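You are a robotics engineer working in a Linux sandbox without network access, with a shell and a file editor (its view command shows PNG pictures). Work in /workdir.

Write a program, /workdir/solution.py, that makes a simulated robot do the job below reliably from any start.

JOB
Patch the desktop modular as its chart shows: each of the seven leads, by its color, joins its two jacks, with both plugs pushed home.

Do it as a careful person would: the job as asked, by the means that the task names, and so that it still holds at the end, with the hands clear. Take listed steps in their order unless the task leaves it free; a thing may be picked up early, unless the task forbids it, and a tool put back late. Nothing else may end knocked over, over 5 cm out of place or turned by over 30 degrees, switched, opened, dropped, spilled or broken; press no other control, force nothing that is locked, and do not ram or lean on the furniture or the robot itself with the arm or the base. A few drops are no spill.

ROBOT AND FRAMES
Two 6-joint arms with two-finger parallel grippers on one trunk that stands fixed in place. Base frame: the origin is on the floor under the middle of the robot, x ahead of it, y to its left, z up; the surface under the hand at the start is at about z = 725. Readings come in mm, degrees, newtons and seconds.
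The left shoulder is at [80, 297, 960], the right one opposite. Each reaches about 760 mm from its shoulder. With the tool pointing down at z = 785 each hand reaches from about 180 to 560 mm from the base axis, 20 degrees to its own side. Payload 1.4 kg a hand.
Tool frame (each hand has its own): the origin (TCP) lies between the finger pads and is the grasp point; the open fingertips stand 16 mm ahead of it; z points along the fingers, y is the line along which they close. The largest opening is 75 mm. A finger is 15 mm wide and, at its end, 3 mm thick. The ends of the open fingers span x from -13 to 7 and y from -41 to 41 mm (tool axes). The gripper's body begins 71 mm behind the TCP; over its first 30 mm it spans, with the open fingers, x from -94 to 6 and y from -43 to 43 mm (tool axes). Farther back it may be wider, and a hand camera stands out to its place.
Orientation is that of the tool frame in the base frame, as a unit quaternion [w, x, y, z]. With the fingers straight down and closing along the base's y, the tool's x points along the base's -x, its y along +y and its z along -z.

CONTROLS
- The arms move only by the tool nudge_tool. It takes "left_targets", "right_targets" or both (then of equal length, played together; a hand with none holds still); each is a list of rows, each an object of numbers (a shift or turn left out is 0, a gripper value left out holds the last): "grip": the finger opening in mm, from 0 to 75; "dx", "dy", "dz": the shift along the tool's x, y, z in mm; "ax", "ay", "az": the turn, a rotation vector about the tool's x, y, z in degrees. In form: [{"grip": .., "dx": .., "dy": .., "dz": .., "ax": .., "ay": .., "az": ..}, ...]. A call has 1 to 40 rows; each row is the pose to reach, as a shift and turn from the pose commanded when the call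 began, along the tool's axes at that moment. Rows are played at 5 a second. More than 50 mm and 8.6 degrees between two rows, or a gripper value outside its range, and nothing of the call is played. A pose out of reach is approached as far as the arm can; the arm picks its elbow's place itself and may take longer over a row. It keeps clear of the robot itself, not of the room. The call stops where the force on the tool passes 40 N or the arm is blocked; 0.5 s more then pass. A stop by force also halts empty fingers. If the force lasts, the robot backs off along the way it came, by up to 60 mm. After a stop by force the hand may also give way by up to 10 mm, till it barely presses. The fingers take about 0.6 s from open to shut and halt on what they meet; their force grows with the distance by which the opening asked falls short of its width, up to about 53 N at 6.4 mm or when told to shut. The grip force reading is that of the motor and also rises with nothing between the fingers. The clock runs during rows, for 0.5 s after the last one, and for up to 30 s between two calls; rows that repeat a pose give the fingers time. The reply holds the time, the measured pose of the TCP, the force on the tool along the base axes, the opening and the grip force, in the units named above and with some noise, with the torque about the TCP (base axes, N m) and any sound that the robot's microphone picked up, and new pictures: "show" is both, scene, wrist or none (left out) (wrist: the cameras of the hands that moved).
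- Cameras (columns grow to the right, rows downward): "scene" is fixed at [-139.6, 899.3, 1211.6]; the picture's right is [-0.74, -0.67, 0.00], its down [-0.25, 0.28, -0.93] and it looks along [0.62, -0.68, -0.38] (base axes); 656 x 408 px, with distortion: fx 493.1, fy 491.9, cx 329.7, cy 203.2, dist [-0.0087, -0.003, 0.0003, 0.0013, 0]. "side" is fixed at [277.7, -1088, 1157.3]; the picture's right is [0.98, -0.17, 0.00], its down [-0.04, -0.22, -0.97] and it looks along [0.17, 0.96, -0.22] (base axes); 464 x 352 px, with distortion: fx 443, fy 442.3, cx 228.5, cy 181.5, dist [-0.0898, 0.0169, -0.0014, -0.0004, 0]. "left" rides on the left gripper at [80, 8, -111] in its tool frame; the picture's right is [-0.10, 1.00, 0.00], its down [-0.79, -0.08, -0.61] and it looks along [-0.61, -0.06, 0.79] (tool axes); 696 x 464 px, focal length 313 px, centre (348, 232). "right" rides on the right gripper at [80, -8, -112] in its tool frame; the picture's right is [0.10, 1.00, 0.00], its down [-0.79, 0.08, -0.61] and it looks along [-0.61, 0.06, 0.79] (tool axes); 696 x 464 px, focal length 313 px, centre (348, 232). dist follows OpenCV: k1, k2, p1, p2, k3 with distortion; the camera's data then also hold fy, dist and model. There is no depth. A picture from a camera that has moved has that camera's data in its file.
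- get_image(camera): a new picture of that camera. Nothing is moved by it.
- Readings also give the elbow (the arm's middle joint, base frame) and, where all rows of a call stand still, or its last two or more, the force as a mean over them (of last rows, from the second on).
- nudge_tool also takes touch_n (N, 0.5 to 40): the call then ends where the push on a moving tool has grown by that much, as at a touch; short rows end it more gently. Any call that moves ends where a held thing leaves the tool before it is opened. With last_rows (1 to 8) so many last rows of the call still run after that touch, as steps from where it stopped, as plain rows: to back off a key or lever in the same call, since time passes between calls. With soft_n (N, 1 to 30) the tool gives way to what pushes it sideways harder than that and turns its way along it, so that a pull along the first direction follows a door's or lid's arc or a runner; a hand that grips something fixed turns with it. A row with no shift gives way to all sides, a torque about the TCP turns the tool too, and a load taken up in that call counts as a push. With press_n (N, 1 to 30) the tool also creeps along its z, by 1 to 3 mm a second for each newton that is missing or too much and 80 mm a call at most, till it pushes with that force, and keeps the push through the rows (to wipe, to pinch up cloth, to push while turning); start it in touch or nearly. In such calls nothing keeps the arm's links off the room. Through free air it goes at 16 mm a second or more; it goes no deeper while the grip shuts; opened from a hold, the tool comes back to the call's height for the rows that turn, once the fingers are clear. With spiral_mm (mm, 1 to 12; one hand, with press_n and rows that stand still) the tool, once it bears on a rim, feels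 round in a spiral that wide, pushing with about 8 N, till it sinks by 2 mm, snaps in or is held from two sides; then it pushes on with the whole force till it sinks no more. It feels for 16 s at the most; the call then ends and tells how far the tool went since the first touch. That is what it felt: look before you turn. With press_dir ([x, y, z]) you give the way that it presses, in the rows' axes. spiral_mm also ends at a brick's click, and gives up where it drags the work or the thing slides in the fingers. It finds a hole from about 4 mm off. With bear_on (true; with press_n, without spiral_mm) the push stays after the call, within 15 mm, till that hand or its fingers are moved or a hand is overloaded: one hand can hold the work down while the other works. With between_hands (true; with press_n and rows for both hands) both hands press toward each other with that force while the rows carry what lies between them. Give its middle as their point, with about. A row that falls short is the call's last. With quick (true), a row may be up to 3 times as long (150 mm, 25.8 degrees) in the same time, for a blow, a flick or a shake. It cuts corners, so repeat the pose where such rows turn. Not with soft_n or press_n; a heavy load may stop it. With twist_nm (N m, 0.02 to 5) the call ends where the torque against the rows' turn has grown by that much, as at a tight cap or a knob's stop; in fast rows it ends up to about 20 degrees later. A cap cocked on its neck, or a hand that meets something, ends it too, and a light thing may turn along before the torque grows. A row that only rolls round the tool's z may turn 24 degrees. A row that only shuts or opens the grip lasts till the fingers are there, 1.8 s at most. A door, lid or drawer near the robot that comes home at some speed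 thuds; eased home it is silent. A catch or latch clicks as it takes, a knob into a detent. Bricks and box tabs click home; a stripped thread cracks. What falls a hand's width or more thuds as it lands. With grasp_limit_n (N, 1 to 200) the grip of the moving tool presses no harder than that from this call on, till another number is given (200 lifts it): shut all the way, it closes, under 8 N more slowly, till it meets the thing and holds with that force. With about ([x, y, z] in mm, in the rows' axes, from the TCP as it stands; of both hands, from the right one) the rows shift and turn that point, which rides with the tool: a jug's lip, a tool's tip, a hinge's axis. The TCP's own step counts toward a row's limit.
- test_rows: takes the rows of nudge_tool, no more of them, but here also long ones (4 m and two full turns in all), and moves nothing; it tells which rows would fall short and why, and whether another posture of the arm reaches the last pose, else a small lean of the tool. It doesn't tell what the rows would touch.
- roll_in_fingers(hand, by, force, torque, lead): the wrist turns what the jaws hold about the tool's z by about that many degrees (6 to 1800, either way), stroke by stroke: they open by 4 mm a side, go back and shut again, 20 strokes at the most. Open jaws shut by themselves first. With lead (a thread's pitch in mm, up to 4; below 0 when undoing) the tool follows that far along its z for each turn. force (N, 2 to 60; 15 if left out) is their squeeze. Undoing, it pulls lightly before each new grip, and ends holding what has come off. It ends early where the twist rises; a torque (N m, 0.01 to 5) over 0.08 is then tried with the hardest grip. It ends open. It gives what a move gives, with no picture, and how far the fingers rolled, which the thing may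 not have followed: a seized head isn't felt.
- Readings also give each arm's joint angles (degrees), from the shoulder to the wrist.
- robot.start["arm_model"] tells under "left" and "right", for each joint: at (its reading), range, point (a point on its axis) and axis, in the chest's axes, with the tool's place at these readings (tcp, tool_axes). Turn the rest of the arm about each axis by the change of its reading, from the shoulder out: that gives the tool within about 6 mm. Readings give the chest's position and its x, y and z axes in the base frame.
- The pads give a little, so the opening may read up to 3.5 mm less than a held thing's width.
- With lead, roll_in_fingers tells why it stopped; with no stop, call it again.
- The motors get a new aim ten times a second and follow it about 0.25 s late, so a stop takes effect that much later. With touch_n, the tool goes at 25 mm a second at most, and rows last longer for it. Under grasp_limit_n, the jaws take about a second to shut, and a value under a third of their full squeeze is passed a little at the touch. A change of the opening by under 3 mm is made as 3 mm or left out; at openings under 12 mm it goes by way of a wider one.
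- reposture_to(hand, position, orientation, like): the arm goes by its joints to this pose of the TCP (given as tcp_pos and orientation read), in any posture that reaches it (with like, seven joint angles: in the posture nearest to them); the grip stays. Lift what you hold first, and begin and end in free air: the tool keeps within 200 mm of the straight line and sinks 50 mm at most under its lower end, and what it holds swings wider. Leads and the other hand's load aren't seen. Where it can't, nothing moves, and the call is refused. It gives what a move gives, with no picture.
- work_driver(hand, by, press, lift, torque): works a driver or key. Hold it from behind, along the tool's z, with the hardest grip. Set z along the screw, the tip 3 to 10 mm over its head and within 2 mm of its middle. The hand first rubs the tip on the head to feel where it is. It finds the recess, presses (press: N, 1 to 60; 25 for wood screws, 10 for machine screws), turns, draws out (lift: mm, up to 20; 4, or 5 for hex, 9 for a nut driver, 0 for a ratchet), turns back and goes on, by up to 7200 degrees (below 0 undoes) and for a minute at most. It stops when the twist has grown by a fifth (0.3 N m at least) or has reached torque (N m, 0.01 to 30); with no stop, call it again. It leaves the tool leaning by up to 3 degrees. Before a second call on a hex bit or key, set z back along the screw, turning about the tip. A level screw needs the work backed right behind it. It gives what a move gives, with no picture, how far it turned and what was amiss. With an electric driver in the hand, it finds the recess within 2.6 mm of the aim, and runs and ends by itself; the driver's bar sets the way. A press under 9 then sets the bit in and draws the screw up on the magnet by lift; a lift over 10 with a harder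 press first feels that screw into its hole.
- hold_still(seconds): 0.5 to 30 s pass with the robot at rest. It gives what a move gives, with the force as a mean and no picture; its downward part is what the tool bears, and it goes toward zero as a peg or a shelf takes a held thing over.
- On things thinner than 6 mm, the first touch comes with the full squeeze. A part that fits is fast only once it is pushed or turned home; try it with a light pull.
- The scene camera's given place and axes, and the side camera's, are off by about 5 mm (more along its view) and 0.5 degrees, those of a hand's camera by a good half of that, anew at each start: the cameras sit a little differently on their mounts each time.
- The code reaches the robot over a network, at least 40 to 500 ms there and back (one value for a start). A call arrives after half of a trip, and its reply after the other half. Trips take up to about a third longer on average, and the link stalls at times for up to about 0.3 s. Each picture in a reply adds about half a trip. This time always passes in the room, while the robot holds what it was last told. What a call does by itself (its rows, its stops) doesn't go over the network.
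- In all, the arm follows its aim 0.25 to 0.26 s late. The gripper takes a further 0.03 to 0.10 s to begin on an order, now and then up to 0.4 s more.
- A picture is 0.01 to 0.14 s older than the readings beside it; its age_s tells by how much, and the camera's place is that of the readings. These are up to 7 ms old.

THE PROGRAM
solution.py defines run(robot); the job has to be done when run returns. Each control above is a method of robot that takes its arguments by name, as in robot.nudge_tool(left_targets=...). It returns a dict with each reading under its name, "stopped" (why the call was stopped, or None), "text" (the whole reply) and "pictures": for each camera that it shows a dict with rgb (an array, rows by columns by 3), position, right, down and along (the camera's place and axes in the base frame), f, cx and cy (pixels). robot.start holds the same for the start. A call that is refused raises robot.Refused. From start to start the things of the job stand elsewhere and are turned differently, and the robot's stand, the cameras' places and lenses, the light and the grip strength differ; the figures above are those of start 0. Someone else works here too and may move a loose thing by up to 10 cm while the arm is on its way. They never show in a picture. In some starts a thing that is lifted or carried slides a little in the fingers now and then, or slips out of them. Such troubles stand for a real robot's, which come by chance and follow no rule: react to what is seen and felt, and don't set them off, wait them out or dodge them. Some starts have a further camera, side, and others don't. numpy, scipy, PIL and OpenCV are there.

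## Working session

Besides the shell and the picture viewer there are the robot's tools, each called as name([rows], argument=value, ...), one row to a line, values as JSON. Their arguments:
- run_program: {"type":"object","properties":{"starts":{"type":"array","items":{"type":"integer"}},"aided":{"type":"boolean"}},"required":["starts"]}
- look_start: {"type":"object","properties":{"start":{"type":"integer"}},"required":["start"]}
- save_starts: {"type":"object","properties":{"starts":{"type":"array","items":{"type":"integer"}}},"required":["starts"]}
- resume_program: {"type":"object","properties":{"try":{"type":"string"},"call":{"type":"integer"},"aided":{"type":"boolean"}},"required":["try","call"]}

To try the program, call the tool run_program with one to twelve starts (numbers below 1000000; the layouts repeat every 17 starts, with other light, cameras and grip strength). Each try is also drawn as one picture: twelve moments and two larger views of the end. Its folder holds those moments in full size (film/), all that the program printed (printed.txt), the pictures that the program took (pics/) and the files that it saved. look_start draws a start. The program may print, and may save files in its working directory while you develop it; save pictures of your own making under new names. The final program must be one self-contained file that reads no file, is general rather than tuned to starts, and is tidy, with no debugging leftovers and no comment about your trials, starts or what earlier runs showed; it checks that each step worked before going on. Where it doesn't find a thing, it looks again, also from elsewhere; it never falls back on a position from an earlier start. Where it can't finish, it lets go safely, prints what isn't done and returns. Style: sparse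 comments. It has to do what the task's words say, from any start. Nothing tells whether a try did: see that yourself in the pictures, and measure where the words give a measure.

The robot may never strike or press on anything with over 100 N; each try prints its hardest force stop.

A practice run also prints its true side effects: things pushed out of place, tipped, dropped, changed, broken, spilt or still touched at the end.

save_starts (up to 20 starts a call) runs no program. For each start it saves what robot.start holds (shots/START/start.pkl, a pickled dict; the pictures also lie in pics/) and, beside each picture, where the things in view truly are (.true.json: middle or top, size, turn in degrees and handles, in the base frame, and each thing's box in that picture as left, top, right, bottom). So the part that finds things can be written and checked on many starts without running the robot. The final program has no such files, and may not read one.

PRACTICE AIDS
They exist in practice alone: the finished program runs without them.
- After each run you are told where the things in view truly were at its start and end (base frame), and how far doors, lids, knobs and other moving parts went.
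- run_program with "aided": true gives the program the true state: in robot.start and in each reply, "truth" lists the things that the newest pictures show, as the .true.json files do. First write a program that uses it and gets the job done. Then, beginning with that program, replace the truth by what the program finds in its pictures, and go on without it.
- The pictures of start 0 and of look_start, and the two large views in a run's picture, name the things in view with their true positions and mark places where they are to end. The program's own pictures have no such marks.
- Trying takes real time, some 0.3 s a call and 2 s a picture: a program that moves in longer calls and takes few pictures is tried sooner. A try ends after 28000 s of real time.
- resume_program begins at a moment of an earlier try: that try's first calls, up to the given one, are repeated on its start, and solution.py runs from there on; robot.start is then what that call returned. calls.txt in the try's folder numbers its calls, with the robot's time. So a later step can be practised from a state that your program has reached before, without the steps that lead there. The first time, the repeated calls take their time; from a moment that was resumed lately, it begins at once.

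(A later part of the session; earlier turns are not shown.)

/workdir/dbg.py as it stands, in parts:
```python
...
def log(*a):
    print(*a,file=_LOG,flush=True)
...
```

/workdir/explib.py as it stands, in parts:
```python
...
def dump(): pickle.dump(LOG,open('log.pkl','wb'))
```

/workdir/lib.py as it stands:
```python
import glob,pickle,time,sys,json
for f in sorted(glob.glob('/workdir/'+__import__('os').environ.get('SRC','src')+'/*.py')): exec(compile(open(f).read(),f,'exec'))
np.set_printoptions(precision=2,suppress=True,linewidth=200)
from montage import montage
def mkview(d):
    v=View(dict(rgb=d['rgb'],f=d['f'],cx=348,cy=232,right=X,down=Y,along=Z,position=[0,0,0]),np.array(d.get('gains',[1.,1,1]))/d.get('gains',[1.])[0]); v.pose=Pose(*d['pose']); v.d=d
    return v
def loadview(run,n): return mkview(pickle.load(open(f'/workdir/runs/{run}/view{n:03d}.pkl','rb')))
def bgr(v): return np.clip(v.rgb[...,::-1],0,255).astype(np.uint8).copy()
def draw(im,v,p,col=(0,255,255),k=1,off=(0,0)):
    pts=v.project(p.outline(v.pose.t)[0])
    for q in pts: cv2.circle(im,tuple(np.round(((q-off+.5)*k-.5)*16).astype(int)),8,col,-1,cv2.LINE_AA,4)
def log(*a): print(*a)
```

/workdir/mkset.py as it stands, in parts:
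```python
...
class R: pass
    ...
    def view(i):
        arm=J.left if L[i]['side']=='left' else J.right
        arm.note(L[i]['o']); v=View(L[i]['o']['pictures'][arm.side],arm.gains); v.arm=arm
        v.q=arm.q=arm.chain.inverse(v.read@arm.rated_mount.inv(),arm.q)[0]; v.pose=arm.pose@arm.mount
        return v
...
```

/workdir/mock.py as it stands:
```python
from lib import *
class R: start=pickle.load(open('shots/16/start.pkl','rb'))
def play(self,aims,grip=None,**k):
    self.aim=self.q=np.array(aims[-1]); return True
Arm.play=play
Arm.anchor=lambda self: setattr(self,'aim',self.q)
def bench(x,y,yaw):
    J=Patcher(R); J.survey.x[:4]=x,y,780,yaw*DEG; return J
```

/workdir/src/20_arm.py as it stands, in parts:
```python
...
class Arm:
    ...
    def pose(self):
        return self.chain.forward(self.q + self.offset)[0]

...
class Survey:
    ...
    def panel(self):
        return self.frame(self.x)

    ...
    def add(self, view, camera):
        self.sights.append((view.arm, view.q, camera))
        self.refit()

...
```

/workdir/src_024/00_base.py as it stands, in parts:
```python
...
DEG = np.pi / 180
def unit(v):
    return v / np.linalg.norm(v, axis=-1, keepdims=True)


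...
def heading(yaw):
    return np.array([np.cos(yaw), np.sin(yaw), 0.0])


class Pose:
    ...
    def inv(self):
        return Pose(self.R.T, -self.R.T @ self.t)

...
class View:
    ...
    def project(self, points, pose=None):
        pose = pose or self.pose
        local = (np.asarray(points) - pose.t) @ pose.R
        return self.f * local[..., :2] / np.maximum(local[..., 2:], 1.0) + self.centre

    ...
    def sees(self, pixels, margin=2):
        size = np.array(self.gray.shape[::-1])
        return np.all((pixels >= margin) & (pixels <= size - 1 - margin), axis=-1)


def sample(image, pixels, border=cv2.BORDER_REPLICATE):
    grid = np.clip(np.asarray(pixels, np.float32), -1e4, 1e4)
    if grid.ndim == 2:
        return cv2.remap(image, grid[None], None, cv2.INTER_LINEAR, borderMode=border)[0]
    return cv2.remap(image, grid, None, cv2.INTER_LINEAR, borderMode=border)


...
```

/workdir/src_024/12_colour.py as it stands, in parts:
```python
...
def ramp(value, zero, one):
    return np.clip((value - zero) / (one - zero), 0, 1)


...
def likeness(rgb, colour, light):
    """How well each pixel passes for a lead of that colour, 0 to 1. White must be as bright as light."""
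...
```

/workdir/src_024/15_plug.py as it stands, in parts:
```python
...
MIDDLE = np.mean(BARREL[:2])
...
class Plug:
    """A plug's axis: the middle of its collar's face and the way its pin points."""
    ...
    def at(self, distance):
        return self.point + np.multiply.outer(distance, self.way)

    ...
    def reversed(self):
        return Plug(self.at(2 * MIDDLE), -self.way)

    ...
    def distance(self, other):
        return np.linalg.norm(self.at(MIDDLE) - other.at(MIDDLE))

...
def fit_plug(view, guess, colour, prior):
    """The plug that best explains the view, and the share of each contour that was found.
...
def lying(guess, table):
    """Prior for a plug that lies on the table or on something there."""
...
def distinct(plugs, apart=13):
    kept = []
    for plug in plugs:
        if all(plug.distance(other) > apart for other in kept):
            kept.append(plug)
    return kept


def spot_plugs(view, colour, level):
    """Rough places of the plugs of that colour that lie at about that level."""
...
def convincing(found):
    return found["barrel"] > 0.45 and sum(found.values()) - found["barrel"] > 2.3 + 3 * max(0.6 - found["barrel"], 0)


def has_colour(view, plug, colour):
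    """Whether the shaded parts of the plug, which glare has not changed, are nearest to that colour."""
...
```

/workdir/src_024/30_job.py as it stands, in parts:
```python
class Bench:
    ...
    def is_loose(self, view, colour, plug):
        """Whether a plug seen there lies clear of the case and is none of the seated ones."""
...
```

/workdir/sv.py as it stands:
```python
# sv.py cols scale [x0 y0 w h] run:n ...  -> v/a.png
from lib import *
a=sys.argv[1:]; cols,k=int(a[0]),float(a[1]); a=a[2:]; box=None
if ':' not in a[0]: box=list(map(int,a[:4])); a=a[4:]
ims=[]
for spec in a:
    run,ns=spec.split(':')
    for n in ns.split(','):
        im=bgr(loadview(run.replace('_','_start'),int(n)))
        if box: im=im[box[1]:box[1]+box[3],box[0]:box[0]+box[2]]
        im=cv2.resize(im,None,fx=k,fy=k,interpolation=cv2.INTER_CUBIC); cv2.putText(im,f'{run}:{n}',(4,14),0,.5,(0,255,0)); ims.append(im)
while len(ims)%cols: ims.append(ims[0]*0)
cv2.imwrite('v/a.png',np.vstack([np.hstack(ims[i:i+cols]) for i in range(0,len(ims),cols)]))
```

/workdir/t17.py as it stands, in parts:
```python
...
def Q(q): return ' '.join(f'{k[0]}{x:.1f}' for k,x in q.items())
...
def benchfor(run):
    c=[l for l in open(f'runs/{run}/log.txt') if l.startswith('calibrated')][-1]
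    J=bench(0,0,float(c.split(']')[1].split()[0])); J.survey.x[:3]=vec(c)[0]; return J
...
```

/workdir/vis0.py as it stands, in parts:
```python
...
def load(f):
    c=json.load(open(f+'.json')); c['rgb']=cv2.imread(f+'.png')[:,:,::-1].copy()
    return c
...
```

```bash
cd /workdir && cp -r src src_026; for s in 227 229 230 231 232 233; do echo "== $s"; grep "^PATCH\|^TROUBLE\|^FORCED\|^LOST\|^ relay\|force on the tool" runs/026_start$s/log.txt | awk '/^PATCH/{p=$0; if(f){print p; f=0}; shown=0; next} {if(!shown && !pp){print p; shown=1}; print; f=1}' | uniq | cut -c1-120; done | cut -c1-130 | head -150
```

```text
== 227
PATCH 387 red 11 left [-60.48 404.59 -36.12] 42 [20, 20, -57, -59] roll 0
FORCED DROP 5 26 [451.   561.37 846.65]
LOST 0.0
TROUBLE the red plug has come out of its jack
PATCH 442 red 11 left [-55.63 361.15 -35.65] 54 [20, 20, -57, -59] roll 0
PATCH 542 green 12 left [-84.65 215.57 -41.05] -4 [20, 20, -57, -59] roll 0
FORCED DROP 12 20 [458.79 277.85 853.52]
LOST 0.0
TROUBLE the green plug has come out of its jack
PATCH 594 green 12 left [-45.02  57.39 -48.19] -12 [15, 18, -57, -59] roll 0
FORCED DROP 6 15 [485.38 275.62 863.97]
LOST 0.0
TROUBLE the green plug has come out of its jack
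PATCH 644 green 12 left [-34.42  29.25 -48.01] -24 [0, 8, -57, -59] roll 0
 relay left 41.0 22 0.0 9.99345500241715
PATCH 698 green 2 left [-101.98  236.27  -32.29] 72 [20, 20, -57, -59] roll 0
== 229
PATCH 500 green 2 left [-86.79 299.95 -33.94] 56 [20, 20, -57, -59] roll 0
FORCED DROP 1 17 [440.05 508.38 796.16]
LOST 0.0
TROUBLE the green plug has come out of its jack
PATCH 546 green 2 left [-91.37 288.75 -34.78] 61 [20, 20, -57, -59] roll 0
FORCED DROP 8 17 [442.7  415.58 856.15]
LOST 0.0
TROUBLE the green plug has come out of its jack
PATCH 592 green 2 left [-106.55  217.43  -31.68] 63 [20, 20, -57, -59] roll 0
 relay left 35.0 22 0.0 50.376958193703715
PATCH 634 green 2 left [-162.42  224.36  -38.93] 50 [20, 20, -57, -59] roll 0
PATCH 1063 white 6 left [ -76.06 -222.74  -30.22] 2 [20, 20, -57, -57] roll 0
FORCED DROP 5 16 [440.09  39.16 859.38]
LOST 0.0
TROUBLE the white plug has come out of its jack
PATCH 1109 white 6 left [ -65.37 -203.35  -31.03] -6 [20, 20, -57, -57] roll 0
== 230
PATCH 90 orange 9 left [-91.78 183.34 -37.17] 0 [20, 20, -57, -59] roll 0
FORCED DROP 11 12 [424.31 289.83 760.86]
LOST 0.0
TROUBLE the orange plug has come out of its jack
PATCH 140 orange 9 left [-69.07 188.32 -38.1 ] 5 [20, 20, -57, -59] roll 0
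PATCH 643 blue 3 left [-101.46  329.7   -40.3 ] 1 [20, 20, -57, -59] roll 0
FORCED DROP 3 22 [404.96 406.53 831.05]
LOST 0.0
TROUBLE the blue plug has come out of its jack
PATCH 695 blue 3 left [-89.05 299.97 -40.36] -1 [20, 20, -57, -59] roll 0
PATCH 1140 white 17 right [ -77.74 -308.39  -37.62] -52 [20, 20, 20, 20] roll 0
FORCED DROP 17 18 [406.24 -97.36 762.78]
LOST 0.0
TROUBLE the white plug has come out of its jack
PATCH 1189 white 17 right [ -61.33 -215.72  -36.52] -42 [20, 20, 20, 20] roll 0
PATCH 1271 yellow 13 right [ -77.11 -342.31  -35.97] 1 [-57, -59, -4, -4] roll -12
 relay right 35.0 22 0.0 26.163849076080254
PATCH 1316 yellow 13 left [-122.04 -147.72  -48.31] 23 [20, 20, -4, -4] roll -12
== 231
PATCH 202 orange 14 left [-90.19 233.13 -37.27] -4 [20, 20, -57, -59] roll 0
FORCED DROP 4 24 [416.44 353.65 850.3 ]
LOST 0.0
TROUBLE the orange plug has come out of its jack
PATCH 260 orange 14 left [-31.68 207.27 -38.99] -2 [8, 11, -57, -59] roll 0
FORCED DROP 3 23 [459.49 335.57 830.79]
LOST 0.0
TROUBLE the orange plug has come out of its jack
PATCH 316 orange 14 left [-29.14 145.39 -48.4 ] -23 [-2, 2, -57, -59] roll 0
 relay left 41.0 22 14.999999999999998 9.854167509822496
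PATCH 371 orange 14 left [-73.36  79.86 -48.3 ] -41 [20, 20, -57, -59] roll 0
PATCH 765 green 2 left [-93.38 304.47 -37.07] 55 [20, 20, -57, -59] roll 0
FORCED DROP 7 18 [418.02 374.99 859.82]
LOST 0.0
TROUBLE the green plug has come out of its jack
PATCH 822 green 2 left [-79.5  234.23 -33.75] 54 [20, 20, -57, -59] roll 0
PATCH 1533 white 17 right [ -69.67 -264.69  -36.18] -50 [20, 20, 20, 17] roll 0
TROUBLE the white plug is not where it was seen
PATCH 1548 white 17 right [ -69.12 -264.2   -37.32] -49 [20, 20, 20, 20] roll 0
TROUBLE the white plug is not where it was seen
PATCH 1594 white 17 right [ -70.9  -263.42  -34.74] -50 [20, 20, 20, 16] roll 0
 relay right 35.0 22 0.0 21.368360667217296
TROUBLE the white plug is not where it was seen
PATCH 1646 white 17 right [ -70.17 -263.33  -36.17] -50 [20, 20, 20, 16] roll 0
TROUBLE the white plug is not where it was seen
PATCH 1692 yellow 13 left [ -69.78 -300.3   -34.57] -3 [20, 20, -57, -57] roll -12
PATCH 1910 white 17 right [ -70.77 -263.86  -37.72] -50 [20, 20, 20, 17] roll 0
TROUBLE the white plug is not where it was seen
PATCH 1956 white 17 right [ -70.17 -263.04  -35.87] -50 [20, 20, 20, 16] roll 0
== 232
PATCH 719 purple 5 right [-127.06 -207.4   -40.1 ] 0 [20, 20, 20, 20] roll 0
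FORCED DROP 10 18 [412.14  43.84 857.67]
LOST 0.0
TROUBLE the purple plug has come out of its jack
PATCH 756 purple 5 right [-75.33 -96.15 -36.48] 12 [20, 20, 20, 20] roll 0
LOST 12.5
TROUBLE the purple plug did not go into its jack
PATCH 898 purple 5 left [-75.39 -94.95 -40.65] 6 [20, 20, 20, 20] roll 0
 relay left 35.0 22 0.0 52.36696907816812
PATCH 936 purple 5 left [ -91.18 -155.07  -47.31] -11 [20, 20, 20, 20] roll 0
PATCH 1124 white 6 right [-137.05 -282.07  -31.91] 0 [20, 20, 20, 20] roll 0
FORCED DROP 18 19 [438.61  46.21 802.22]
LOST 0.0
TROUBLE the white plug has come out of its jack
PATCH 1167 white 6 right [-42.58 -68.81 -48.13] 22 [5, 14, 5, 14] roll 0
TROUBLE the white plug is not where it was seen
PATCH 1183 white 6 left [-42.97 -68.64 -44.71] 32 [9, 15, 9, 15] roll 0
 relay left 41.0 22 0.0 16.60250889725317
TROUBLE the white plug is not where it was seen
PATCH 1200 white 6 left [-42.74 -67.39 -44.08] 33 [9, 15, 9, 15] roll 0
TROUBLE the white plug is not where it was seen
PATCH 1215 yellow 13 left [-141.28 -356.4   -34.57] 0 [-57, -59, -57, -57] roll -12
 relay right 35.0 22 0.0 27.165581806322447
PATCH 1257 yellow 13 left [-106.45 -191.48  -40.18] 8 [20, 20, -57, -57] roll -12
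FORCED DROP 6 20 [407.47   1.23 852.92]
LOST 0.0
TROUBLE the yellow plug has come out of its jack
PATCH 1310 yellow 13 left [ -72.17 -128.96  -48.1 ] 28 [20, 20, -57, -57] roll -12
PATCH 1583 white 17 left [-39.07 -79.26 -46.08] 9 [9, 14, 9, 14] roll 0
TROUBLE the fingers did not get hold of the white plug
PATCH 1626 white 17 left [-27.56 -73.63 -48.17] -10 [-2, -3, -2, -3] roll 0
 relay left 41.0 33 14.999999999999998 13.474629212657529
TROUBLE the fingers did not get hold of the white plug
PATCH 1670 white 17 left [-28.   -72.53 -48.13] -12 [-3, -3, -3, -3] roll 0
 relay left 41.0 33 14.999999999999998 12.395401851289787
TROUBLE the fingers did not get hold of the white plug
PATCH 1713 white 17 left [-28.22 -72.03 -48.09] -14 [-3, -3, -3, -3] roll 0
 relay left 41.0 33 14.999999999999998 12.01544541480133
TROUBLE the fingers did not get hold of the white plug
PATCH 1757 white 17 left [-28.12 -71.62 -48.12] -14 [-3, -4, -3, -4] roll 0
 relay left 41.0 33 14.999999999999998 12.086924433342489
TROUBLE the white plug is not where it was seen
PATCH 1774 white 17 left [-27.8  -71.62 -48.13] -14 [-4, -4, -4, -4] roll 0
 relay left 41.0 33 14.999999999999998 11.487763796442938
TROUBLE the white plug is not where it was seen
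PATCH 1790 white 17 left [-27.54 -71.82 -48.23] -15 [-4, -4, -4, -4] roll 0
 relay left 41.0 33 14.999999999999998 11.49277304485324
TROUBLE the white plug is not where it was seen
PATCH 1807 white 17 left [-27.69 -71.56 -48.21] -14 [-4, -4, -4, -4] roll 0
 relay left 41.0 33 14.999999999999998 11.407084143859976
TROUBLE the fingers did not get hold of the white plug
== 233
PATCH 159 orange 9 left [-69.44 202.19 -35.65] 58 [20, 20, -57, -59] roll 0
FORCED DROP 2 18 [383.88 362.85 824.13]
LOST 0.0
TROUBLE the orange plug has come out of its jack
PATCH 202 orange 9 left [-59.03 191.68 -35.32] 62 [18, 20, -57, -59] roll 0
PATCH 478 green 2 left [-64.12 272.7  -37.25] 51 [20, 20, -57, -59] roll 0
   !! 535.8 left [456.  275.4 816. ] [-0.3 -0.8  1.3] ['heard: snap', 'stopped in row 3 (left hand): the force on the to
PATCH 546 blue 3 left [-64.28 307.5  -38.69] 1 [20, 20, -57, -59] roll 0
PATCH 1051 yellow 13 left [ -95.85 -353.15  -40.42] 4 [9, 13, -57, -57] roll -12
FORCED DROP 21 28 [383.48 175.31 857.18]
LOST 0.0
TROUBLE the yellow plug has come out of its jack
PATCH 1115 yellow 13 left [-37.84  -5.99 -48.04] 25 [1, 0, -57, -57] roll -12
FORCED DROP 8 17 [394.15 177.63 857.59]
```

```bash
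cd /workdir && awk '/^PATCH 1533/,/^PATCH 1594/' runs/026_start231/log.txt | cut -c1-140 | awk '!/cand/ || (/cand/ && $0 ~ / -2[4-9][0-9]\./)' | head -30; echo; awk '/^PATCH 1167/,/^PATCH 1215/' runs/026_start232/log.txt | cut -c1-140 | awk '!/cand/ || (/cand/ && $0 ~ / -[5-9][0-9]\.[0-9]* +-[345][0-9]\./)' | head -30; echo;  awk '/^PATCH 1583/,/^PATCH 1670/' runs/026_start232/log.txt | grep -v cand | cut -c1-140 | head -50
```

```text
PATCH 1533 white 17 right [ -69.67 -264.69  -36.18] -50 [20, 20, 20, 17] roll 0
   cand 122 white [ -73.11 -262.36  -37.32] -51 b1.0 c1.0 p0.5 f1.0 r0.9 t1.0 -0.43 True
   cand 122 white [ -94.17 -240.81  -37.31] 130 b1.0 c0.2 p0.5 f0.0 r1.0 t0.3 0.55 True
   cand 122 white [ -73.11 -262.33  -37.3 ] -51 b1.0 c1.0 p0.5 f1.0 r0.9 t1.0 -0.44 True
   cand 122 white [ -94.39 -240.59  -37.05] 130 b1.0 c0.2 p0.5 f0.0 r1.0 t0.3 0.56 True
TROUBLE the white plug is not where it was seen
   cand 123 white [ -69.12 -264.2   -37.32] -49 b1.0 c1.0 p0.4 f0.9 r0.8 t0.2 0.32 True
   cand 123 white [ -91.91 -242.16  -34.62] 129 b1.0 c0.3 p0.8 f0.6 r1.0 t0.3 -0.4 True
PATCH 1548 white 17 right [ -69.12 -264.2   -37.32] -49 [20, 20, 20, 20] roll 0
   cand 124 white [ -73.74 -262.03  -36.96] -50 b1.0 c0.8 p0.4 f1.0 r0.6 t1.0 -0.27 True
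   cand 124 white [ -73.63 -262.07  -37.09] -50 b1.0 c1.0 p0.5 f1.0 r0.6 t0.9 -0.29 True
   cand 124 white [ -93.98 -241.5   -36.31] 130 b1.0 c0.2 p0.4 f0.0 r1.0 t0.3 0.31 True
 hover 124 white [ -95.7  -239.56  -37.53] yaw 129.3 pitch -2.3 moved [-24.35  26.84  -0.21] ease 6.253554087360974 True True
   cand 125 white [ -89.96 -246.71  -36.14] 129 b1.0 c0.7 p0.6 f0.7 r0.8 t0.1 -0.51 True
   cand 125 white [ -70.61 -266.69  -38.67] -51 b1.0 c1.0 p0.8 f0.6 r1.0 t0.0 0.48 True
   cand 125 white [ -95.64 -241.06  -39.45] 129 b1.0 c0.0 p0.5 f0.2 r0.5 t0.4 -0.27 True
   cand 125 white [ -72.44 -264.69  -37.57] -50 b1.0 c0.7 p0.8 f0.0 r0.9 t0.7 0.28 True
 hover 125 white [ -70.61 -266.69  -38.67] yaw -50.6 pitch -0.5 moved [ 22.65 -29.19  -1.14] ease 21.636500125703684 True True
   cand 126 white [ -73.39 -262.29  -37.25] -50 b1.0 c1.0 p0.4 f1.0 r0.9 t0.8 -0.55 True
   cand 126 white [ -73.41 -262.29  -37.23] -50 b1.0 c0.8 p0.4 f1.0 r0.9 t0.8 -0.55 True
   cand 126 white [ -94.2  -241.08  -36.54] 130 b1.0 c0.7 p0.2 f0.0 r1.0 t0.3 0.65 True
 hover 126 white [ -95.3  -239.6   -38.02] yaw 128.7 pitch -2.6 moved [-22.26  29.11   0.65] ease 7.05929289342189 True True
   cand 127 white [ -90.88 -245.56  -36.79] 129 b0.9 c0.8 p0.5 f0.7 r0.7 t0.2 -0.54 True
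   cand 127 white [ -71.04 -265.94  -38.92] -51 b0.9 c1.0 p0.8 f0.6 r1.0 t0.3 0.46 True
   cand 127 white [ -94.57 -241.83  -40.89] 129 b1.0 c0.0 p0.5 f0.7 r0.4 t0.3 -0.3 True
   cand 127 white [ -71.84 -265.    -38.04] -50 b1.0 c0.7 p0.8 f0.0 r1.0 t0.1 0.36 True
 hover 127 white [ -71.04 -265.94  -38.92] yaw -50.7 pitch -0.6 moved [ 21.89 -28.33  -0.91] ease 21.43501261937683 True True
TROUBLE the white plug is not where it was seen
   cand 128 white [ -70.9  -263.42  -34.74] -50 b1.0 c1.0 p0.6 f0.9 r1.0 t1.0 0.35 True
   cand 128 white [ -93.4  -240.49  -34.75] 129 b1.0 c0.3 p0.6 f0.8 r0.7 t0.8 -0.37 True

PATCH 1167 white 6 right [-42.58 -68.81 -48.13] 22 [5, 14, 5, 14] roll 0
   cand 112 white [ 53.44 -74.98 -32.4 ] -176 b0.6 c0.0 p0.4 f0.0 r0.5 t0.3 0.53 True
   cand 112 white [ 87.4  -75.34 -30.95] 7 b0.8 c0.0 p0.0 f0.3 r0.3 t0.0 -0.44 True
TROUBLE the white plug is not where it was seen
   cand 113 white [-42.97 -68.64 -44.71] 32 b1.0 c0.8 p0.9 f0.9 r0.8 t0.3 0.98 True
   cand 113 white [-73.04 -83.07 -40.68] -150 b1.0 c0.6 p0.6 f0.1 r1.0 t0.3 -0.94 True
PATCH 1183 white 6 left [-42.97 -68.64 -44.71] 32 [9, 15, 9, 15] roll 0
 relay left 41.0 22 0.0 16.60250889725317
 place [379.6  -50.82 730.26] [-153.7  -180.81  -48.  ] 2.582475232124889
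   cand 116 white [-32.32 -62.18 -47.07] 39 b0.5 c0.0 p0.0 f1.0 r0.1 t0.4 0.33 True
TROUBLE the white plug is not where it was seen
   cand 117 white [-42.74 -67.39 -44.08] 33 b1.0 c0.8 p0.8 f1.0 r0.8 t0.4 0.98 True
   cand 117 white [-70.89 -81.38 -41.62] -151 b1.0 c0.5 p0.6 f0.1 r0.9 t0.4 -0.91 True
PATCH 1200 white 6 left [-42.74 -67.39 -44.08] 33 [9, 15, 9, 15] roll 0
   cand 118 white [-55.7  -73.24 -43.24] -152 b0.5 c0.0 p0.6 f0.4 r0.0 t0.4 -0.92 True
   cand 118 white [-35.26 -63.18 -45.46] 38 b0.7 c0.0 p0.1 f1.0 r0.2 t0.6 -0.04 True
TROUBLE the white plug is not where it was seen
PATCH 1215 yellow 13 left [-141.28 -356.4   -34.57] 0 [-57, -59, -57, -57] roll -12

PATCH 1583 white 17 left [-39.07 -79.26 -46.08] 9 [9, 14, 9, 14] roll 0
 hover 153 white [-24.31 -74.78 -48.09] yaw -10.8 pitch -7.2 moved [14.39  5.55 -2.01] ease -2.5627143534603585 True True
 hover 154 white [-28.23 -74.69 -47.66] yaw -9.9 pitch -8.9 moved [-3.92 -0.19  0.43] ease -0.3282991700269431 True True
  step 5 [ -1.3    0.23 -39.84] [-17.4  10.2  30.2]
  down [ -1.3    0.23 -39.84] [-17.4  10.2  30.2]
 hover 155 white [-27.71 -75.45 -47.64] yaw -9.4 pitch -8.5 moved [ 0.58 -0.72  0.02] ease 0.11333161901049316 True True
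  step 5 [  2.29   1.34 -25.86] [-18.4   7.3  23.9]
  down [  2.29   1.34 -25.86] [-18.4   7.3  23.9]
 hover 156 white [-28.75 -76.05 -46.42] yaw -8.7 pitch -8.8 moved [-1.   -0.67  1.21] ease 1.3923529098476202 True True
  step 5 [  2.36  -6.07 -25.  ] [-14.7   9.5  21.5]
  down [  2.36  -6.07 -25.  ] [-14.7   9.5  21.5]
TROUBLE the fingers did not get hold of the white plug
PATCH 1626 white 17 left [-27.56 -73.63 -48.17] -10 [-2, -3, -2, -3] roll 0
 relay left 41.0 33 14.999999999999998 13.474629212657529
 place [379.6  -54.66 730.26] [-153.99 -184.64  -48.  ] 2.48662703550897
 hover 160 white [-28.1  -72.75 -45.86] yaw -9.3 pitch -9.0 moved [-0.61  0.84  2.32] ease 11.684077056580797 True True
  step 5 [  0.69   1.86 -14.78] [-14.5   6.9  13.2]
  down [  0.69   1.86 -14.78] [-14.5   6.9  13.2]
 hover 161 white [-26.04 -72.48 -47.33] yaw -10.6 pitch -9.3 moved [ 2.03  0.42 -1.47] ease 9.256416495152155 True True
  step 5 [  0.49   4.31 -17.89] [-11.    1.5  16.5]
  down [  0.49   4.31 -17.89] [-11.    1.5  16.5]
 hover 162 white [-26.16 -72.6  -47.35] yaw -10.5 pitch -9.2 moved [-0.1  -0.14 -0.02] ease 9.448318299322565 True True
  step 5 [ -1.76  -1.83 -24.38] [-13.9   7.4  18.7]
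  down [ -1.76  -1.83 -24.38] [-13.9   7.4  18.7]
TROUBLE the fingers did not get hold of the white plug
PATCH 1670 white 17 left [-28.   -72.53 -48.13] -12 [-3, -3, -3, -3] roll 0
```

```bash
cd /workdir && python3 sv.py 3 0.85 026_231:122,123 026_232:112,113,153,160
```

```text
(no output)
```

View /workdir/v/a.png

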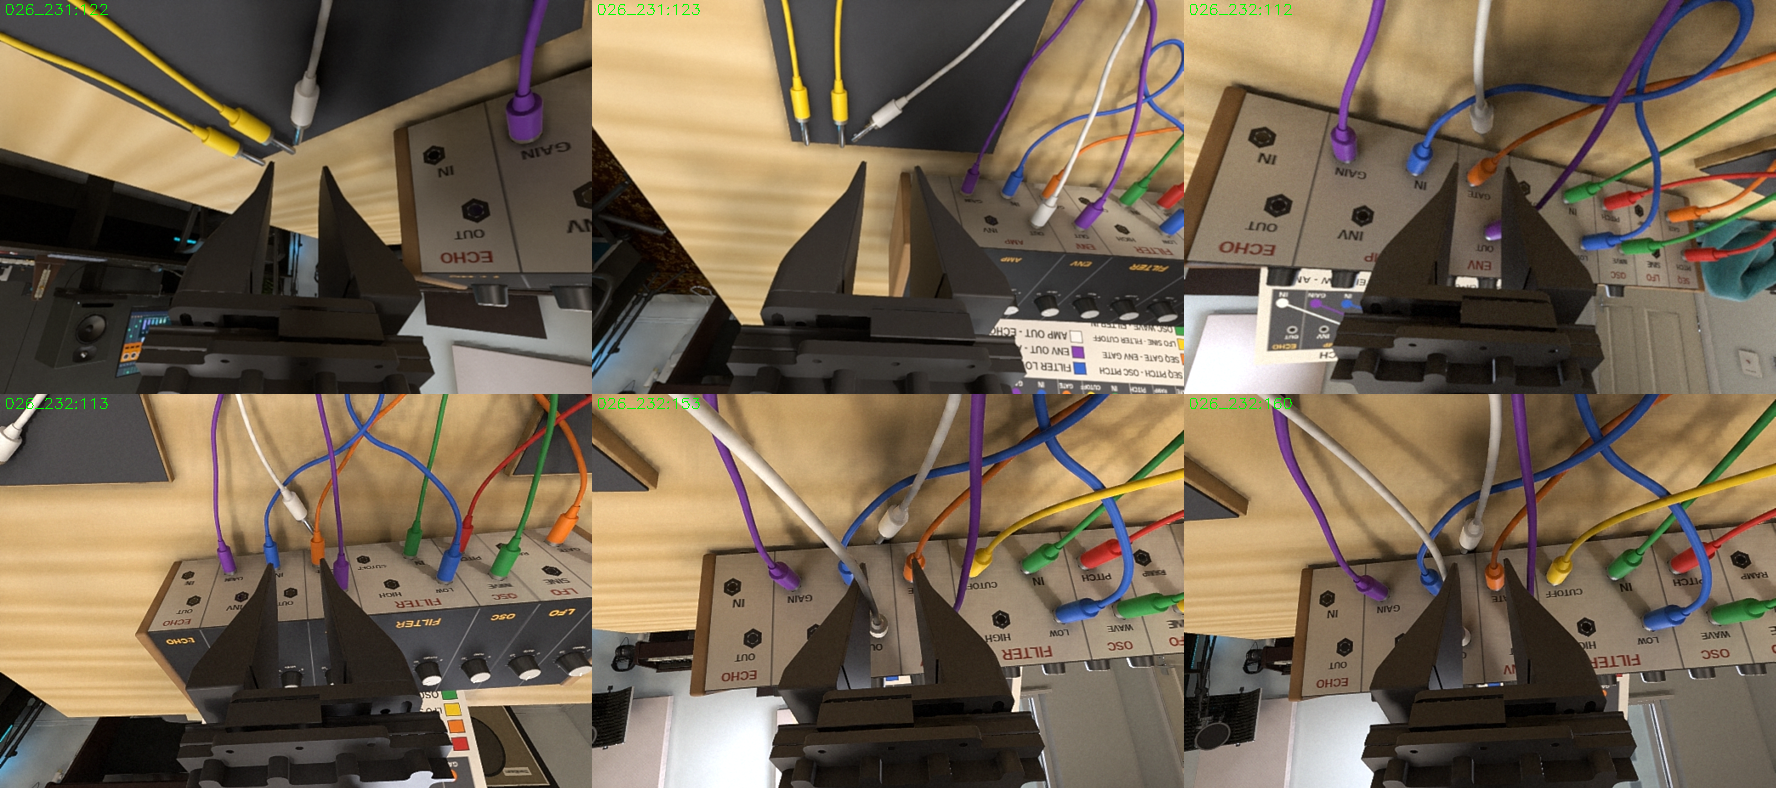

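```bash
cd /workdir && python3 - <<'E'
import glob,re
import numpy as np
for f in sorted(glob.glob('runs/0[12]*/log.txt')):
    if int(f[5:8])<17: continue
    seen=set(); out=[]
    L=open(f).read().splitlines()
    for i,l in enumerate(L):
        m=re.match(r' hover \d+ (\w+) \[(.*?)\] yaw (\S+) .*moved \[(.*?)\]',l)
        if m:
            c=m[1]; mv=np.array(m[4].split(),float)
            if c not in seen and (np.hypot(*mv[:2])>14 or abs(float(m[3]))>12): out.append((c,m[3],mv.round().tolist()))
            seen.add(c)
        m=re.match(r'  held \d+ (\S+) pred \[(.*?)\] \[(.*?)\] seen \[(.*?)\] \[(.*?)\]',l)
        if m and 'held' not in ''.join(L[max(0,i-14):i]) and 'closed' in ''.join(L[max(0,i-4):i]):
            d=np.array(m[5].split(),float)-np.array(m[3].split(),float)
            if np.linalg.norm(d)>6: out.append(('slide',d.round().tolist()))
    if out: print(f[5:17],out)
E
ls runs | sed 's/.*start//' | sort -n | uniq | tr '\n' ' '
```

```text
0 1 2 3 4 5 7 8 11 16 101 102 103 104 105 106 108 111 112 114 115 116 117 204 205 206 207 208 209 210 211 212 213 214 215 216 217 218 219 220 221 222 223 224 225 226 227 228 229 230 231 232 233 
```

```bash
cd /workdir && python3 - <<'E'
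import glob,re
import numpy as np
for f in sorted(glob.glob('runs/0[12]*/log.txt')):
    if int(f[5:8])<19: continue
    first={}; seen=set(); out=[]; started=False; loc=[]
    for l in open(f).read().splitlines():
        m=re.match(r'   cand (\d+) (\w+) \[(.*?)\] (\S+) ',l)
        if m and int(m[1])<19 and abs(int(m[4]))<15: first.setdefault(m[2],[]).append(np.array(m[3].split(),float))
        m=re.match(r'PATCH \d+ (\w+) \d+ \w+ \[(.*?)\]',l)
        if m and m[1] not in seen:
            seen.add(m[1]); p=np.array(m[2].split(),float)
            d=min([np.hypot(*(p-q)[:2]) for q in first.get(m[1],[])],default=-1)
            if d>18: out.append((m[1],round(d)))
        m=re.match(r'  local True \[(.*?)\]',l)
        if m: loc.append(np.array(m[1].split(),float))
    loc=np.array(loc); drift=np.median(loc[-10:],0)-np.median(loc[:10],0)
    if out or np.abs(drift).max()>2.5: print(f[5:17],out,drift.round(1))
E
```

```text
numpy/_core/fromnumeric.py:3860: RuntimeWarning: Mean of empty slice.
  return _methods._mean(a, axis=axis, dtype=dtype,
numpy/_core/_methods.py:144: RuntimeWarning: invalid value encountered in scalar divide
  ret = ret.dtype.type(ret / rcount)
```

```bash
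cd /workdir && cat t17.py; du -sh runs; df -h . | tail -1; sed -n '/^def cord_ahead/,/^def distinct/p' src/15_plug.py
```

```text
# regression of plugs_in on logged views
from mock import *
import re,sys
def Q(q): return ' '.join(f'{k[0]}{x:.1f}' for k,x in q.items())
import builtins; G=Patcher.plugs_in.__globals__; G['Q']=Q; G['log']=(print if '-v' in sys.argv else lambda *a:0)
def vec(l): return [np.array(x.split(),float) for x in re.findall(r'\[([-0-9. e+]+)\]',l)]
def benchfor(run):
    c=[l for l in open(f'runs/{run}/log.txt') if l.startswith('calibrated')][-1]
    J=bench(0,0,float(c.split(']')[1].split()[0])); J.survey.x[:3]=vec(c)[0]; return J
if __name__=='__main__':
  for spec in sys.argv[1:]:
    if spec[0]=='-': continue
    run,ns,c=spec.split(':'); run=run.replace('_','_start'); J=benchfor(run)
    for n in ns.split(','):
        v=loadview(run,int(n)); v.n=n
        print(run,n,c,[(J.panel.inv()(p.point).round().tolist(),round(p.yaw/DEG),round(p.way[2]/DEG)) for p in J.plugs_in(v,c)])
16G	runs
/dev/vda        252G   17G   65G  21% /
def cord_ahead(view, plug, colour):
    """How far the lead's colour goes on from the barrel in the plug's own way, 0 to 1."""
    side, reach = unit(np.cross(plug.way, view.pose.t - plug.point)), np.arange(30, 64, 3.0)
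    light = 0.75 * np.median(sample(view.smooth, view.project(plug.at(np.arange(-25, -5)))).max(axis=1))
    points = plug.at(reach + MIDDLE)[:, None] + np.multiply.outer(np.outer(0.3 * reach - 5, np.linspace(-1, 1, 21)), side)
    like = likeness(sample(view.smooth, view.project(points), cv2.BORDER_CONSTANT), colour, light)
    return like.max(axis=1).mean()


def distinct(plugs, apart=13):
```

```bash
cd /workdir && cat > t51.py <<'E'
# dataset of views with a verified plug; candidates with features
from t17 import *
from multiprocessing import Pool
def parse(run):
    L=open(f'runs/{run}/log.txt').read().splitlines(); out=[]; views={}; last=None; pend=None
    for l in L:
        m=re.match(r'   cand (\d+) (\w+)',l)
        if m: views.setdefault(m[2],set()).add(int(m[1]))
        m=re.match(r' hover (\d+) (\w+) \[(.*?)\] yaw (\S+) pitch (\S+)',l)
        if m: last=(m[2],np.array(m[3].split(),float),float(m[4]),float(m[5]))
        if l.startswith('  closed') and last:
            ns=sorted(n for n in views.get(last[0],()) if n>=17)
            pend=(last,ns) if 11.5<float(l.split()[1])<13.5 else None
            views={}
        if l.startswith('  ENTER True') and pend:
            out+=[(run,n,pend[0]) for n in pend[1]]; pend=None
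    return out
def work(a):
    run,n,(c,p,yaw,pitch)=a; J=benchfor(run); v=loadview(run,n); T=Plug(J.panel(p),heading(yaw*DEG)+Z*pitch*DEG)
    if not v.sees(v.project(T.at(np.array([-40,30.]))),5).all(): return None
    C=[]
    for spot in spot_plugs(v,c,J.table+15):
        for g in (spot,spot.reversed()):
            plug,found=fit_plug(v,g,c,lying(g,J.table))
            if found['barrel']>0.4 and J.is_loose(v,c,plug) and has_colour(v,plug,c): C.append((plug.point,plug.way,found))
    return run,n,c,(T.point,T.way),C
if __name__=='__main__':
    A=[]
    for f in sorted(glob.glob('runs/02*/log.txt')):
        run=f.split('/')[1]
        if int(run[:3])>=21 and int(run[:3])!=23: A+=parse(run)
    W=[a for a in A if a[2][0]=='white']; O=[a for a in A if a[2][0]!='white'][::4]
    print(len(W),len(O))
    with Pool(2) as p: R=[r for r in p.map(work,W+O) if r]
    pickle.dump(R,open('ds51.pkl','wb')); print(len(R))
E
OMP_NUM_THREADS=1 OPENBLAS_NUM_THREADS=1 timeout 570 python3 t51.py
```

```text
137 214
345
```

```bash
cd /workdir && cat > t52.py <<'E'
from t17 import *
R=pickle.load(open('ds51.pkl','rb'))
def cord2(view, plug, colour, lf=0.6, w=6.5):
    side, reach = unit(np.cross(plug.way, view.pose.t - plug.point)), np.arange(30, 64, 3.0)
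    light = lf * np.median(sample(view.smooth, view.project(plug.at(np.arange(-25, -5)))).max(axis=1))
    points = plug.at(reach + MIDDLE)[:, None] + np.multiply.outer(np.outer(0.3 * reach - 5, np.linspace(-1, 1, 21)), side)
    middle, left, right = (sample(view.smooth, view.project(points + side * off), cv2.BORDER_CONSTANT) for off in (0, w, -w))
    beside = np.maximum(*(likeness(rgb, colour, 0.95 * middle.max(axis=2) + 1) for rgb in (left, right)))
    return (likeness(middle, colour, light) - beside).max(axis=1).clip(0).mean()
FS={'old':cord_ahead,'ridge.6':cord2,'ridge.75':lambda v,p,c:cord2(v,p,c,.75),'ridge.5':lambda v,p,c:cord2(v,p,c,.5)}
out=[]
for run,n,c,T,C in R:
    v=loadview(run,n); rows=[]
    for pt,way,found in C:
        p=Plug(pt,way); rows.append((p,found,{k:(f(v,p.reversed(),c),f(v,p,c)) for k,f in FS.items()}))
    out.append((run,n,c,Plug(*T),rows))
pickle.dump([(r,n,c,(T.point,T.way),[(p.point,p.way,f,k) for p,f,k in rows]) for r,n,c,T,rows in out],open('ds52.pkl','wb'))
E
python3 t52.py; cat > t53.py <<'E'
from t17 import *
R=pickle.load(open('ds52.pkl','rb'))
def ev(key,wc=3,thr=-0.15,show=False):
    res=Counter()
    for run,n,c,T,rows in R:
        T=Plug(*T); fits=[]
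        for pt,way,found,k in rows:
            p=Plug(pt,way); cord=k[key][0]-k[key][1]
            if convincing(found) and cord>thr: fits.append((sum(found.values())+wc*cord+0.3*p.way[0],p))
        P=distinct(p for _,p in sorted(fits,key=lambda f:-f[0]))
        near=[p for p in P if p.distance(T)<16]
        r='miss' if not near else 'ok' if near[0].way@T.way>0.8 else 'flip'
        w='W' if c=='white' else 'O'
        res[w+r]+=1; res[w+'extra']+=max(0,len(P)-len(near)-1)
        if show and r!='ok': print(run,n,c,r,[(round(Plug(pt,way).way@T.way),Q(f),np.round(k[key],2).tolist()) for pt,way,f,k in rows if Plug(pt,way).distance(T)<16])
    return dict(sorted(res.items()))
if __name__=='__main__':
    for key in R[0][4][0][3]: print(key,ev(key))
    ev('ridge.6',show=True)
E
python3 t53.py
```

```text
old {'Oextra': 0, 'Ook': 209, 'Wextra': 3, 'Wflip': 4, 'Wok': 132}
ridge.6 {'Oextra': 0, 'Ook': 209, 'Wextra': 2, 'Wok': 136}
ridge.75 {'Oextra': 0, 'Ook': 209, 'Wextra': 2, 'Wflip': 4, 'Wok': 132}
ridge.5 {'Oextra': 0, 'Ook': 209, 'Wextra': 2, 'Wok': 136}
```

```bash
cd /workdir && cat > t54.py <<'E'
from t17 import *
R=pickle.load(open('ds52.pkl','rb'))
for key in R[0][4][0][3]:
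  for col in ('W','O'):
    d=[];cs=[]
    for run,n,c,T,rows in R:
        if (c=='white')!=(col=='W'): continue
        T=Plug(*T)
        good=[(sum(f.values()),k[key][0]-k[key][1]) for pt,way,f,k in rows if Plug(pt,way).distance(T)<16 and way@T.way>.8 and convincing(f)]
        if good: cs.append(max(good,key=lambda g:g[0]+3*g[1])[1])
    print(key,col,np.percentile(cs,[0,1,3,10,50]).round(2))
for run,n,c,T,rows in R:
    T=Plug(*T)
    for pt,way,f,k in rows:
        p=Plug(pt,way)
        if convincing(f) and p.distance(T)>16 and k['ridge.5'][0]-k['ridge.5'][1]>-.15 and c=='white' and not(30<p.distance(T)<48 and abs(p.way@T.way)>.9): print(run,n,benchfor(run).panel.inv()(pt).round(),round(p.yaw/DEG),Q(f),np.round(k['ridge.5'],2),np.round(k['old'],2))
E
python3 t54.py
```

```text
old W [-0.48 -0.35 -0.1   0.16  0.52]
old O [0.39 0.42 0.86 1.   1.  ]
ridge.6 W [-0.04  0.02  0.07  0.14  0.44]
ridge.6 O [0.39 0.42 0.86 1.   1.  ]
ridge.75 W [-0.48 -0.35 -0.1   0.17  0.53]
ridge.75 O [0.39 0.42 0.86 1.   1.  ]
ridge.5 W [0.   0.05 0.08 0.13 0.41]
ridge.5 O [0.39 0.42 0.86 1.   1.  ]
021_start204 89 [  14. -163.  -43.] -137 b0.8 c0.2 p0.4 f0.1 r0.7 t0.9 [0.25 0.19] [1.   0.23]
021_start204 96 [ 10.  58. -41.] -165 b0.5 c0.4 p0.6 f0.6 r0.5 t0.5 [0.55 0.44] [1.  0.5]
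026_start229 109 [ -72. -262.  -29.] -10 b1.0 c1.0 p1.0 f0.9 r0.9 t0.8 [1.   0.42] [1.   0.33]
026_start231 156 [-217.   66.  -44.] -105 b0.6 c0.5 p1.0 f0.1 r0.6 t0.8 [1. 1.] [1. 1.]
026_start231 161 [-199.    1.  -42.] -103 b0.7 c0.8 p0.9 f0.2 r0.5 t0.6 [1.   0.66] [1.   0.58]
026_start231 161 [-210.   61.  -48.] 80 b0.5 c0.8 p1.0 f0.3 r0.1 t0.9 [0.89 1.  ] [0.89 1.  ]
```

```bash
cd /workdir && python3 - <<'E'
s=open('t52.py').read()
i=s.index('def cord2'); j=s.index('out=[]')
s=s[:i]+'''def cord2(view, plug, colour, lf=0.6, r0=30, r1=64, half=0, ridge=None):
    side, reach = unit(np.cross(plug.way, view.pose.t - plug.point)), np.arange(r0, r1, 3.0)
    light = lf * np.median(sample(view.smooth, view.project(plug.at(np.arange(-25, -5)))).max(axis=1))
    points = plug.at(reach + MIDDLE)[:, None] + np.multiply.outer(np.outer(0.3 * reach - 5, np.linspace(-1, 1, 21)), side)
    def at(off): return sample(view.smooth, view.project(points + side * off), cv2.BORDER_CONSTANT)
    like = np.min([likeness(at(off), colour, light) for off in (0,half,-half)],axis=0)
    if ridge=='like': like=like-np.minimum(*(likeness(at(off), colour, light) for off in (6,-6)))
    if ridge=='edge': like=like*ramp(np.minimum(*(np.linalg.norm(at(off)-at(0),axis=2)/np.linalg.norm(at(0)+1,axis=2) for off in (5.5,-5.5))),0.05,0.15)
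    return like.max(axis=1).clip(0).mean()
from functools import partial as P
FS={'old':cord_ahead,'l.6':cord2,'l.6h1':P(cord2,half=1.2),'l.5h1':P(cord2,lf=.5,half=1.2),'l.6far':P(cord2,r0=36,r1=76),'l.6h1far':P(cord2,r0=36,r1=76,half=1.2),
 'l.6like':P(cord2,ridge='like'),'l.6edge':P(cord2,ridge='edge'),'l.6h1edge':P(cord2,ridge='edge',half=1.2),'l.6h1edgefar':P(cord2,ridge='edge',half=1.2,r0=36,r1=76),'l.6edgefar':P(cord2,ridge='edge',r0=42,r1=76),'l.5h1edgefar':P(cord2,lf=.5,ridge='edge',half=1.2,r0=36,r1=76)}
'''+s[j:]
open('t52.py','w').write(s)
s=open('t54.py').read(); open('t54.py','w').write(s[:s.index('for run,n,c,T,rows in R:\n    T=Plug(*T)\n    for pt')])
s=open('t53.py').read(); open('t53.py','w').write(s.replace("    ev('ridge.6',show=True)\n",""))
E
python3 t52.py; python3 t53.py; python3 t54.py | paste - -
```

```text
old {'Oextra': 0, 'Ook': 209, 'Wextra': 3, 'Wflip': 4, 'Wok': 132}
l.6 {'Oextra': 0, 'Ook': 209, 'Wextra': 3, 'Wok': 136}
l.6h1 {'Oextra': 0, 'Ook': 209, 'Wextra': 2, 'Wflip': 3, 'Wok': 133}
l.5h1 {'Oextra': 0, 'Ook': 209, 'Wextra': 3, 'Wflip': 1, 'Wok': 135}
l.6far {'Oextra': 0, 'Ook': 209, 'Wextra': 2, 'Wok': 136}
l.6h1far {'Oextra': 0, 'Ook': 209, 'Wextra': 2, 'Wflip': 3, 'Wok': 133}
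l.6like {'Oextra': 0, 'Ook': 209, 'Wextra': 3, 'Wok': 136}
l.6edge {'Oextra': 0, 'Ook': 209, 'Wextra': 2, 'Wok': 136}
l.6h1edge {'Oextra': 0, 'Ook': 209, 'Wextra': 2, 'Wflip': 3, 'Wok': 133}
l.6h1edgefar {'Oextra': 0, 'Ook': 209, 'Wextra': 1, 'Wflip': 3, 'Wok': 133}
l.6edgefar {'Oextra': 0, 'Ook': 209, 'Wextra': 2, 'Wok': 136}
l.5h1edgefar {'Oextra': 0, 'Ook': 209, 'Wextra': 2, 'Wok': 136}
old W [-0.48 -0.35 -0.1   0.16  0.52]	old O [0.39 0.42 0.86 1.   1.  ]
l.6 W [-0.04  0.    0.06  0.12  0.44]	l.6 O [0.39 0.42 0.86 1.   1.  ]
l.6h1 W [-0.26 -0.24 -0.05  0.17  0.56]	l.6h1 O [0.01 0.28 0.64 0.83 1.  ]
l.5h1 W [-0.23  0.02  0.06  0.16  0.5 ]	l.5h1 O [0.01 0.28 0.64 0.83 1.  ]
l.6far W [-0.11 -0.05  0.02  0.15  0.59]	l.6far O [0.21 0.39 0.8  0.93 1.  ]
l.6h1far W [-0.2  -0.17 -0.08  0.25  0.66]	l.6h1far O [0.   0.14 0.52 0.75 1.  ]
l.6like W [-0.04  0.01  0.06  0.12  0.44]	l.6like O [0.39 0.42 0.86 1.   1.  ]
l.6edge W [-0.04  0.    0.06  0.12  0.44]	l.6edge O [0.39 0.42 0.86 1.   1.  ]
l.6h1edge W [-0.26 -0.24 -0.04  0.17  0.59]	l.6h1edge O [0.01 0.28 0.64 0.83 1.  ]
l.6h1edgefar W [-0.19 -0.17 -0.04  0.28  0.68]	l.6h1edgefar O [0.   0.14 0.52 0.75 1.  ]
l.6edgefar W [-0.1  -0.02  0.05  0.21  0.7 ]	l.6edgefar O [0.08 0.34 0.77 0.92 1.  ]
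l.5h1edgefar W [-0.07  0.05  0.15  0.3   0.67]	l.5h1edgefar O [0.   0.14 0.52 0.75 1.  ]
```

```bash
cd /workdir && cat > t55.py <<'E'
from t17 import *
R=pickle.load(open('ds52.pkl','rb')); key=sys.argv[1]; W=[]
for run,n,c,T,rows in R:
    if c!='white': continue
    T=Plug(*T)
    good=[(sum(f.values()),k[key],Plug(pt,way),f) for pt,way,f,k in rows if Plug(pt,way).distance(T)<16 and way@T.way>.8 and convincing(f)]
    bad=[sum(f.values())+3*(k[key][0]-k[key][1]) for pt,way,f,k in rows if Plug(pt,way).distance(T)<16 and way@T.way<-.8 and convincing(f)]
    g=max(good,key=lambda g:g[0]+3*(g[1][0]-g[1][1])); W.append((g[0]+3*(g[1][0]-g[1][1])-max(bad,default=-9),g[1],run,n,g[2]))
W.sort(key=lambda w:w[0]); ims=[]
print(np.percentile([w[0] for w in W],[0,1,3,10,25,50]).round(2))
for m,k,run,n,p in W[:12]:
    v=loadview(run,n); c=v.project(p.at(MIDDLE)); im=cv2.getRectSubPix(bgr(v),(200,200),tuple(c)); im=cv2.resize(im,None,fx=2,fy=2,interpolation=cv2.INTER_CUBIC)
    cv2.putText(im,f'{run[-3:]}:{n} m{m:.1f} {k[0]:.2f} {k[1]:.2f}',(4,14),0,.5,(0,255,0)); ims.append(im)
cv2.imwrite('v/a.png',np.vstack([np.hstack(ims[i:i+4]) for i in (0,4,8)]))
E
for k in old l.6 l.6far l.6edgefar l.5h1edgefar; do python3 t55.py $k; done; python3 t55.py l.6
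```

```text
[-1.39 -0.76  1.13  2.09  3.48  5.32]
[0.74 1.04 1.45 1.87 2.92 4.44]
[0.52 1.2  1.54 2.55 3.92 5.43]
[0.52 1.   1.71 2.83 4.36 6.05]
[-0.18  1.1   2.39  3.32  4.41  5.78]
[0.74 1.04 1.45 1.87 2.92 4.44]
```

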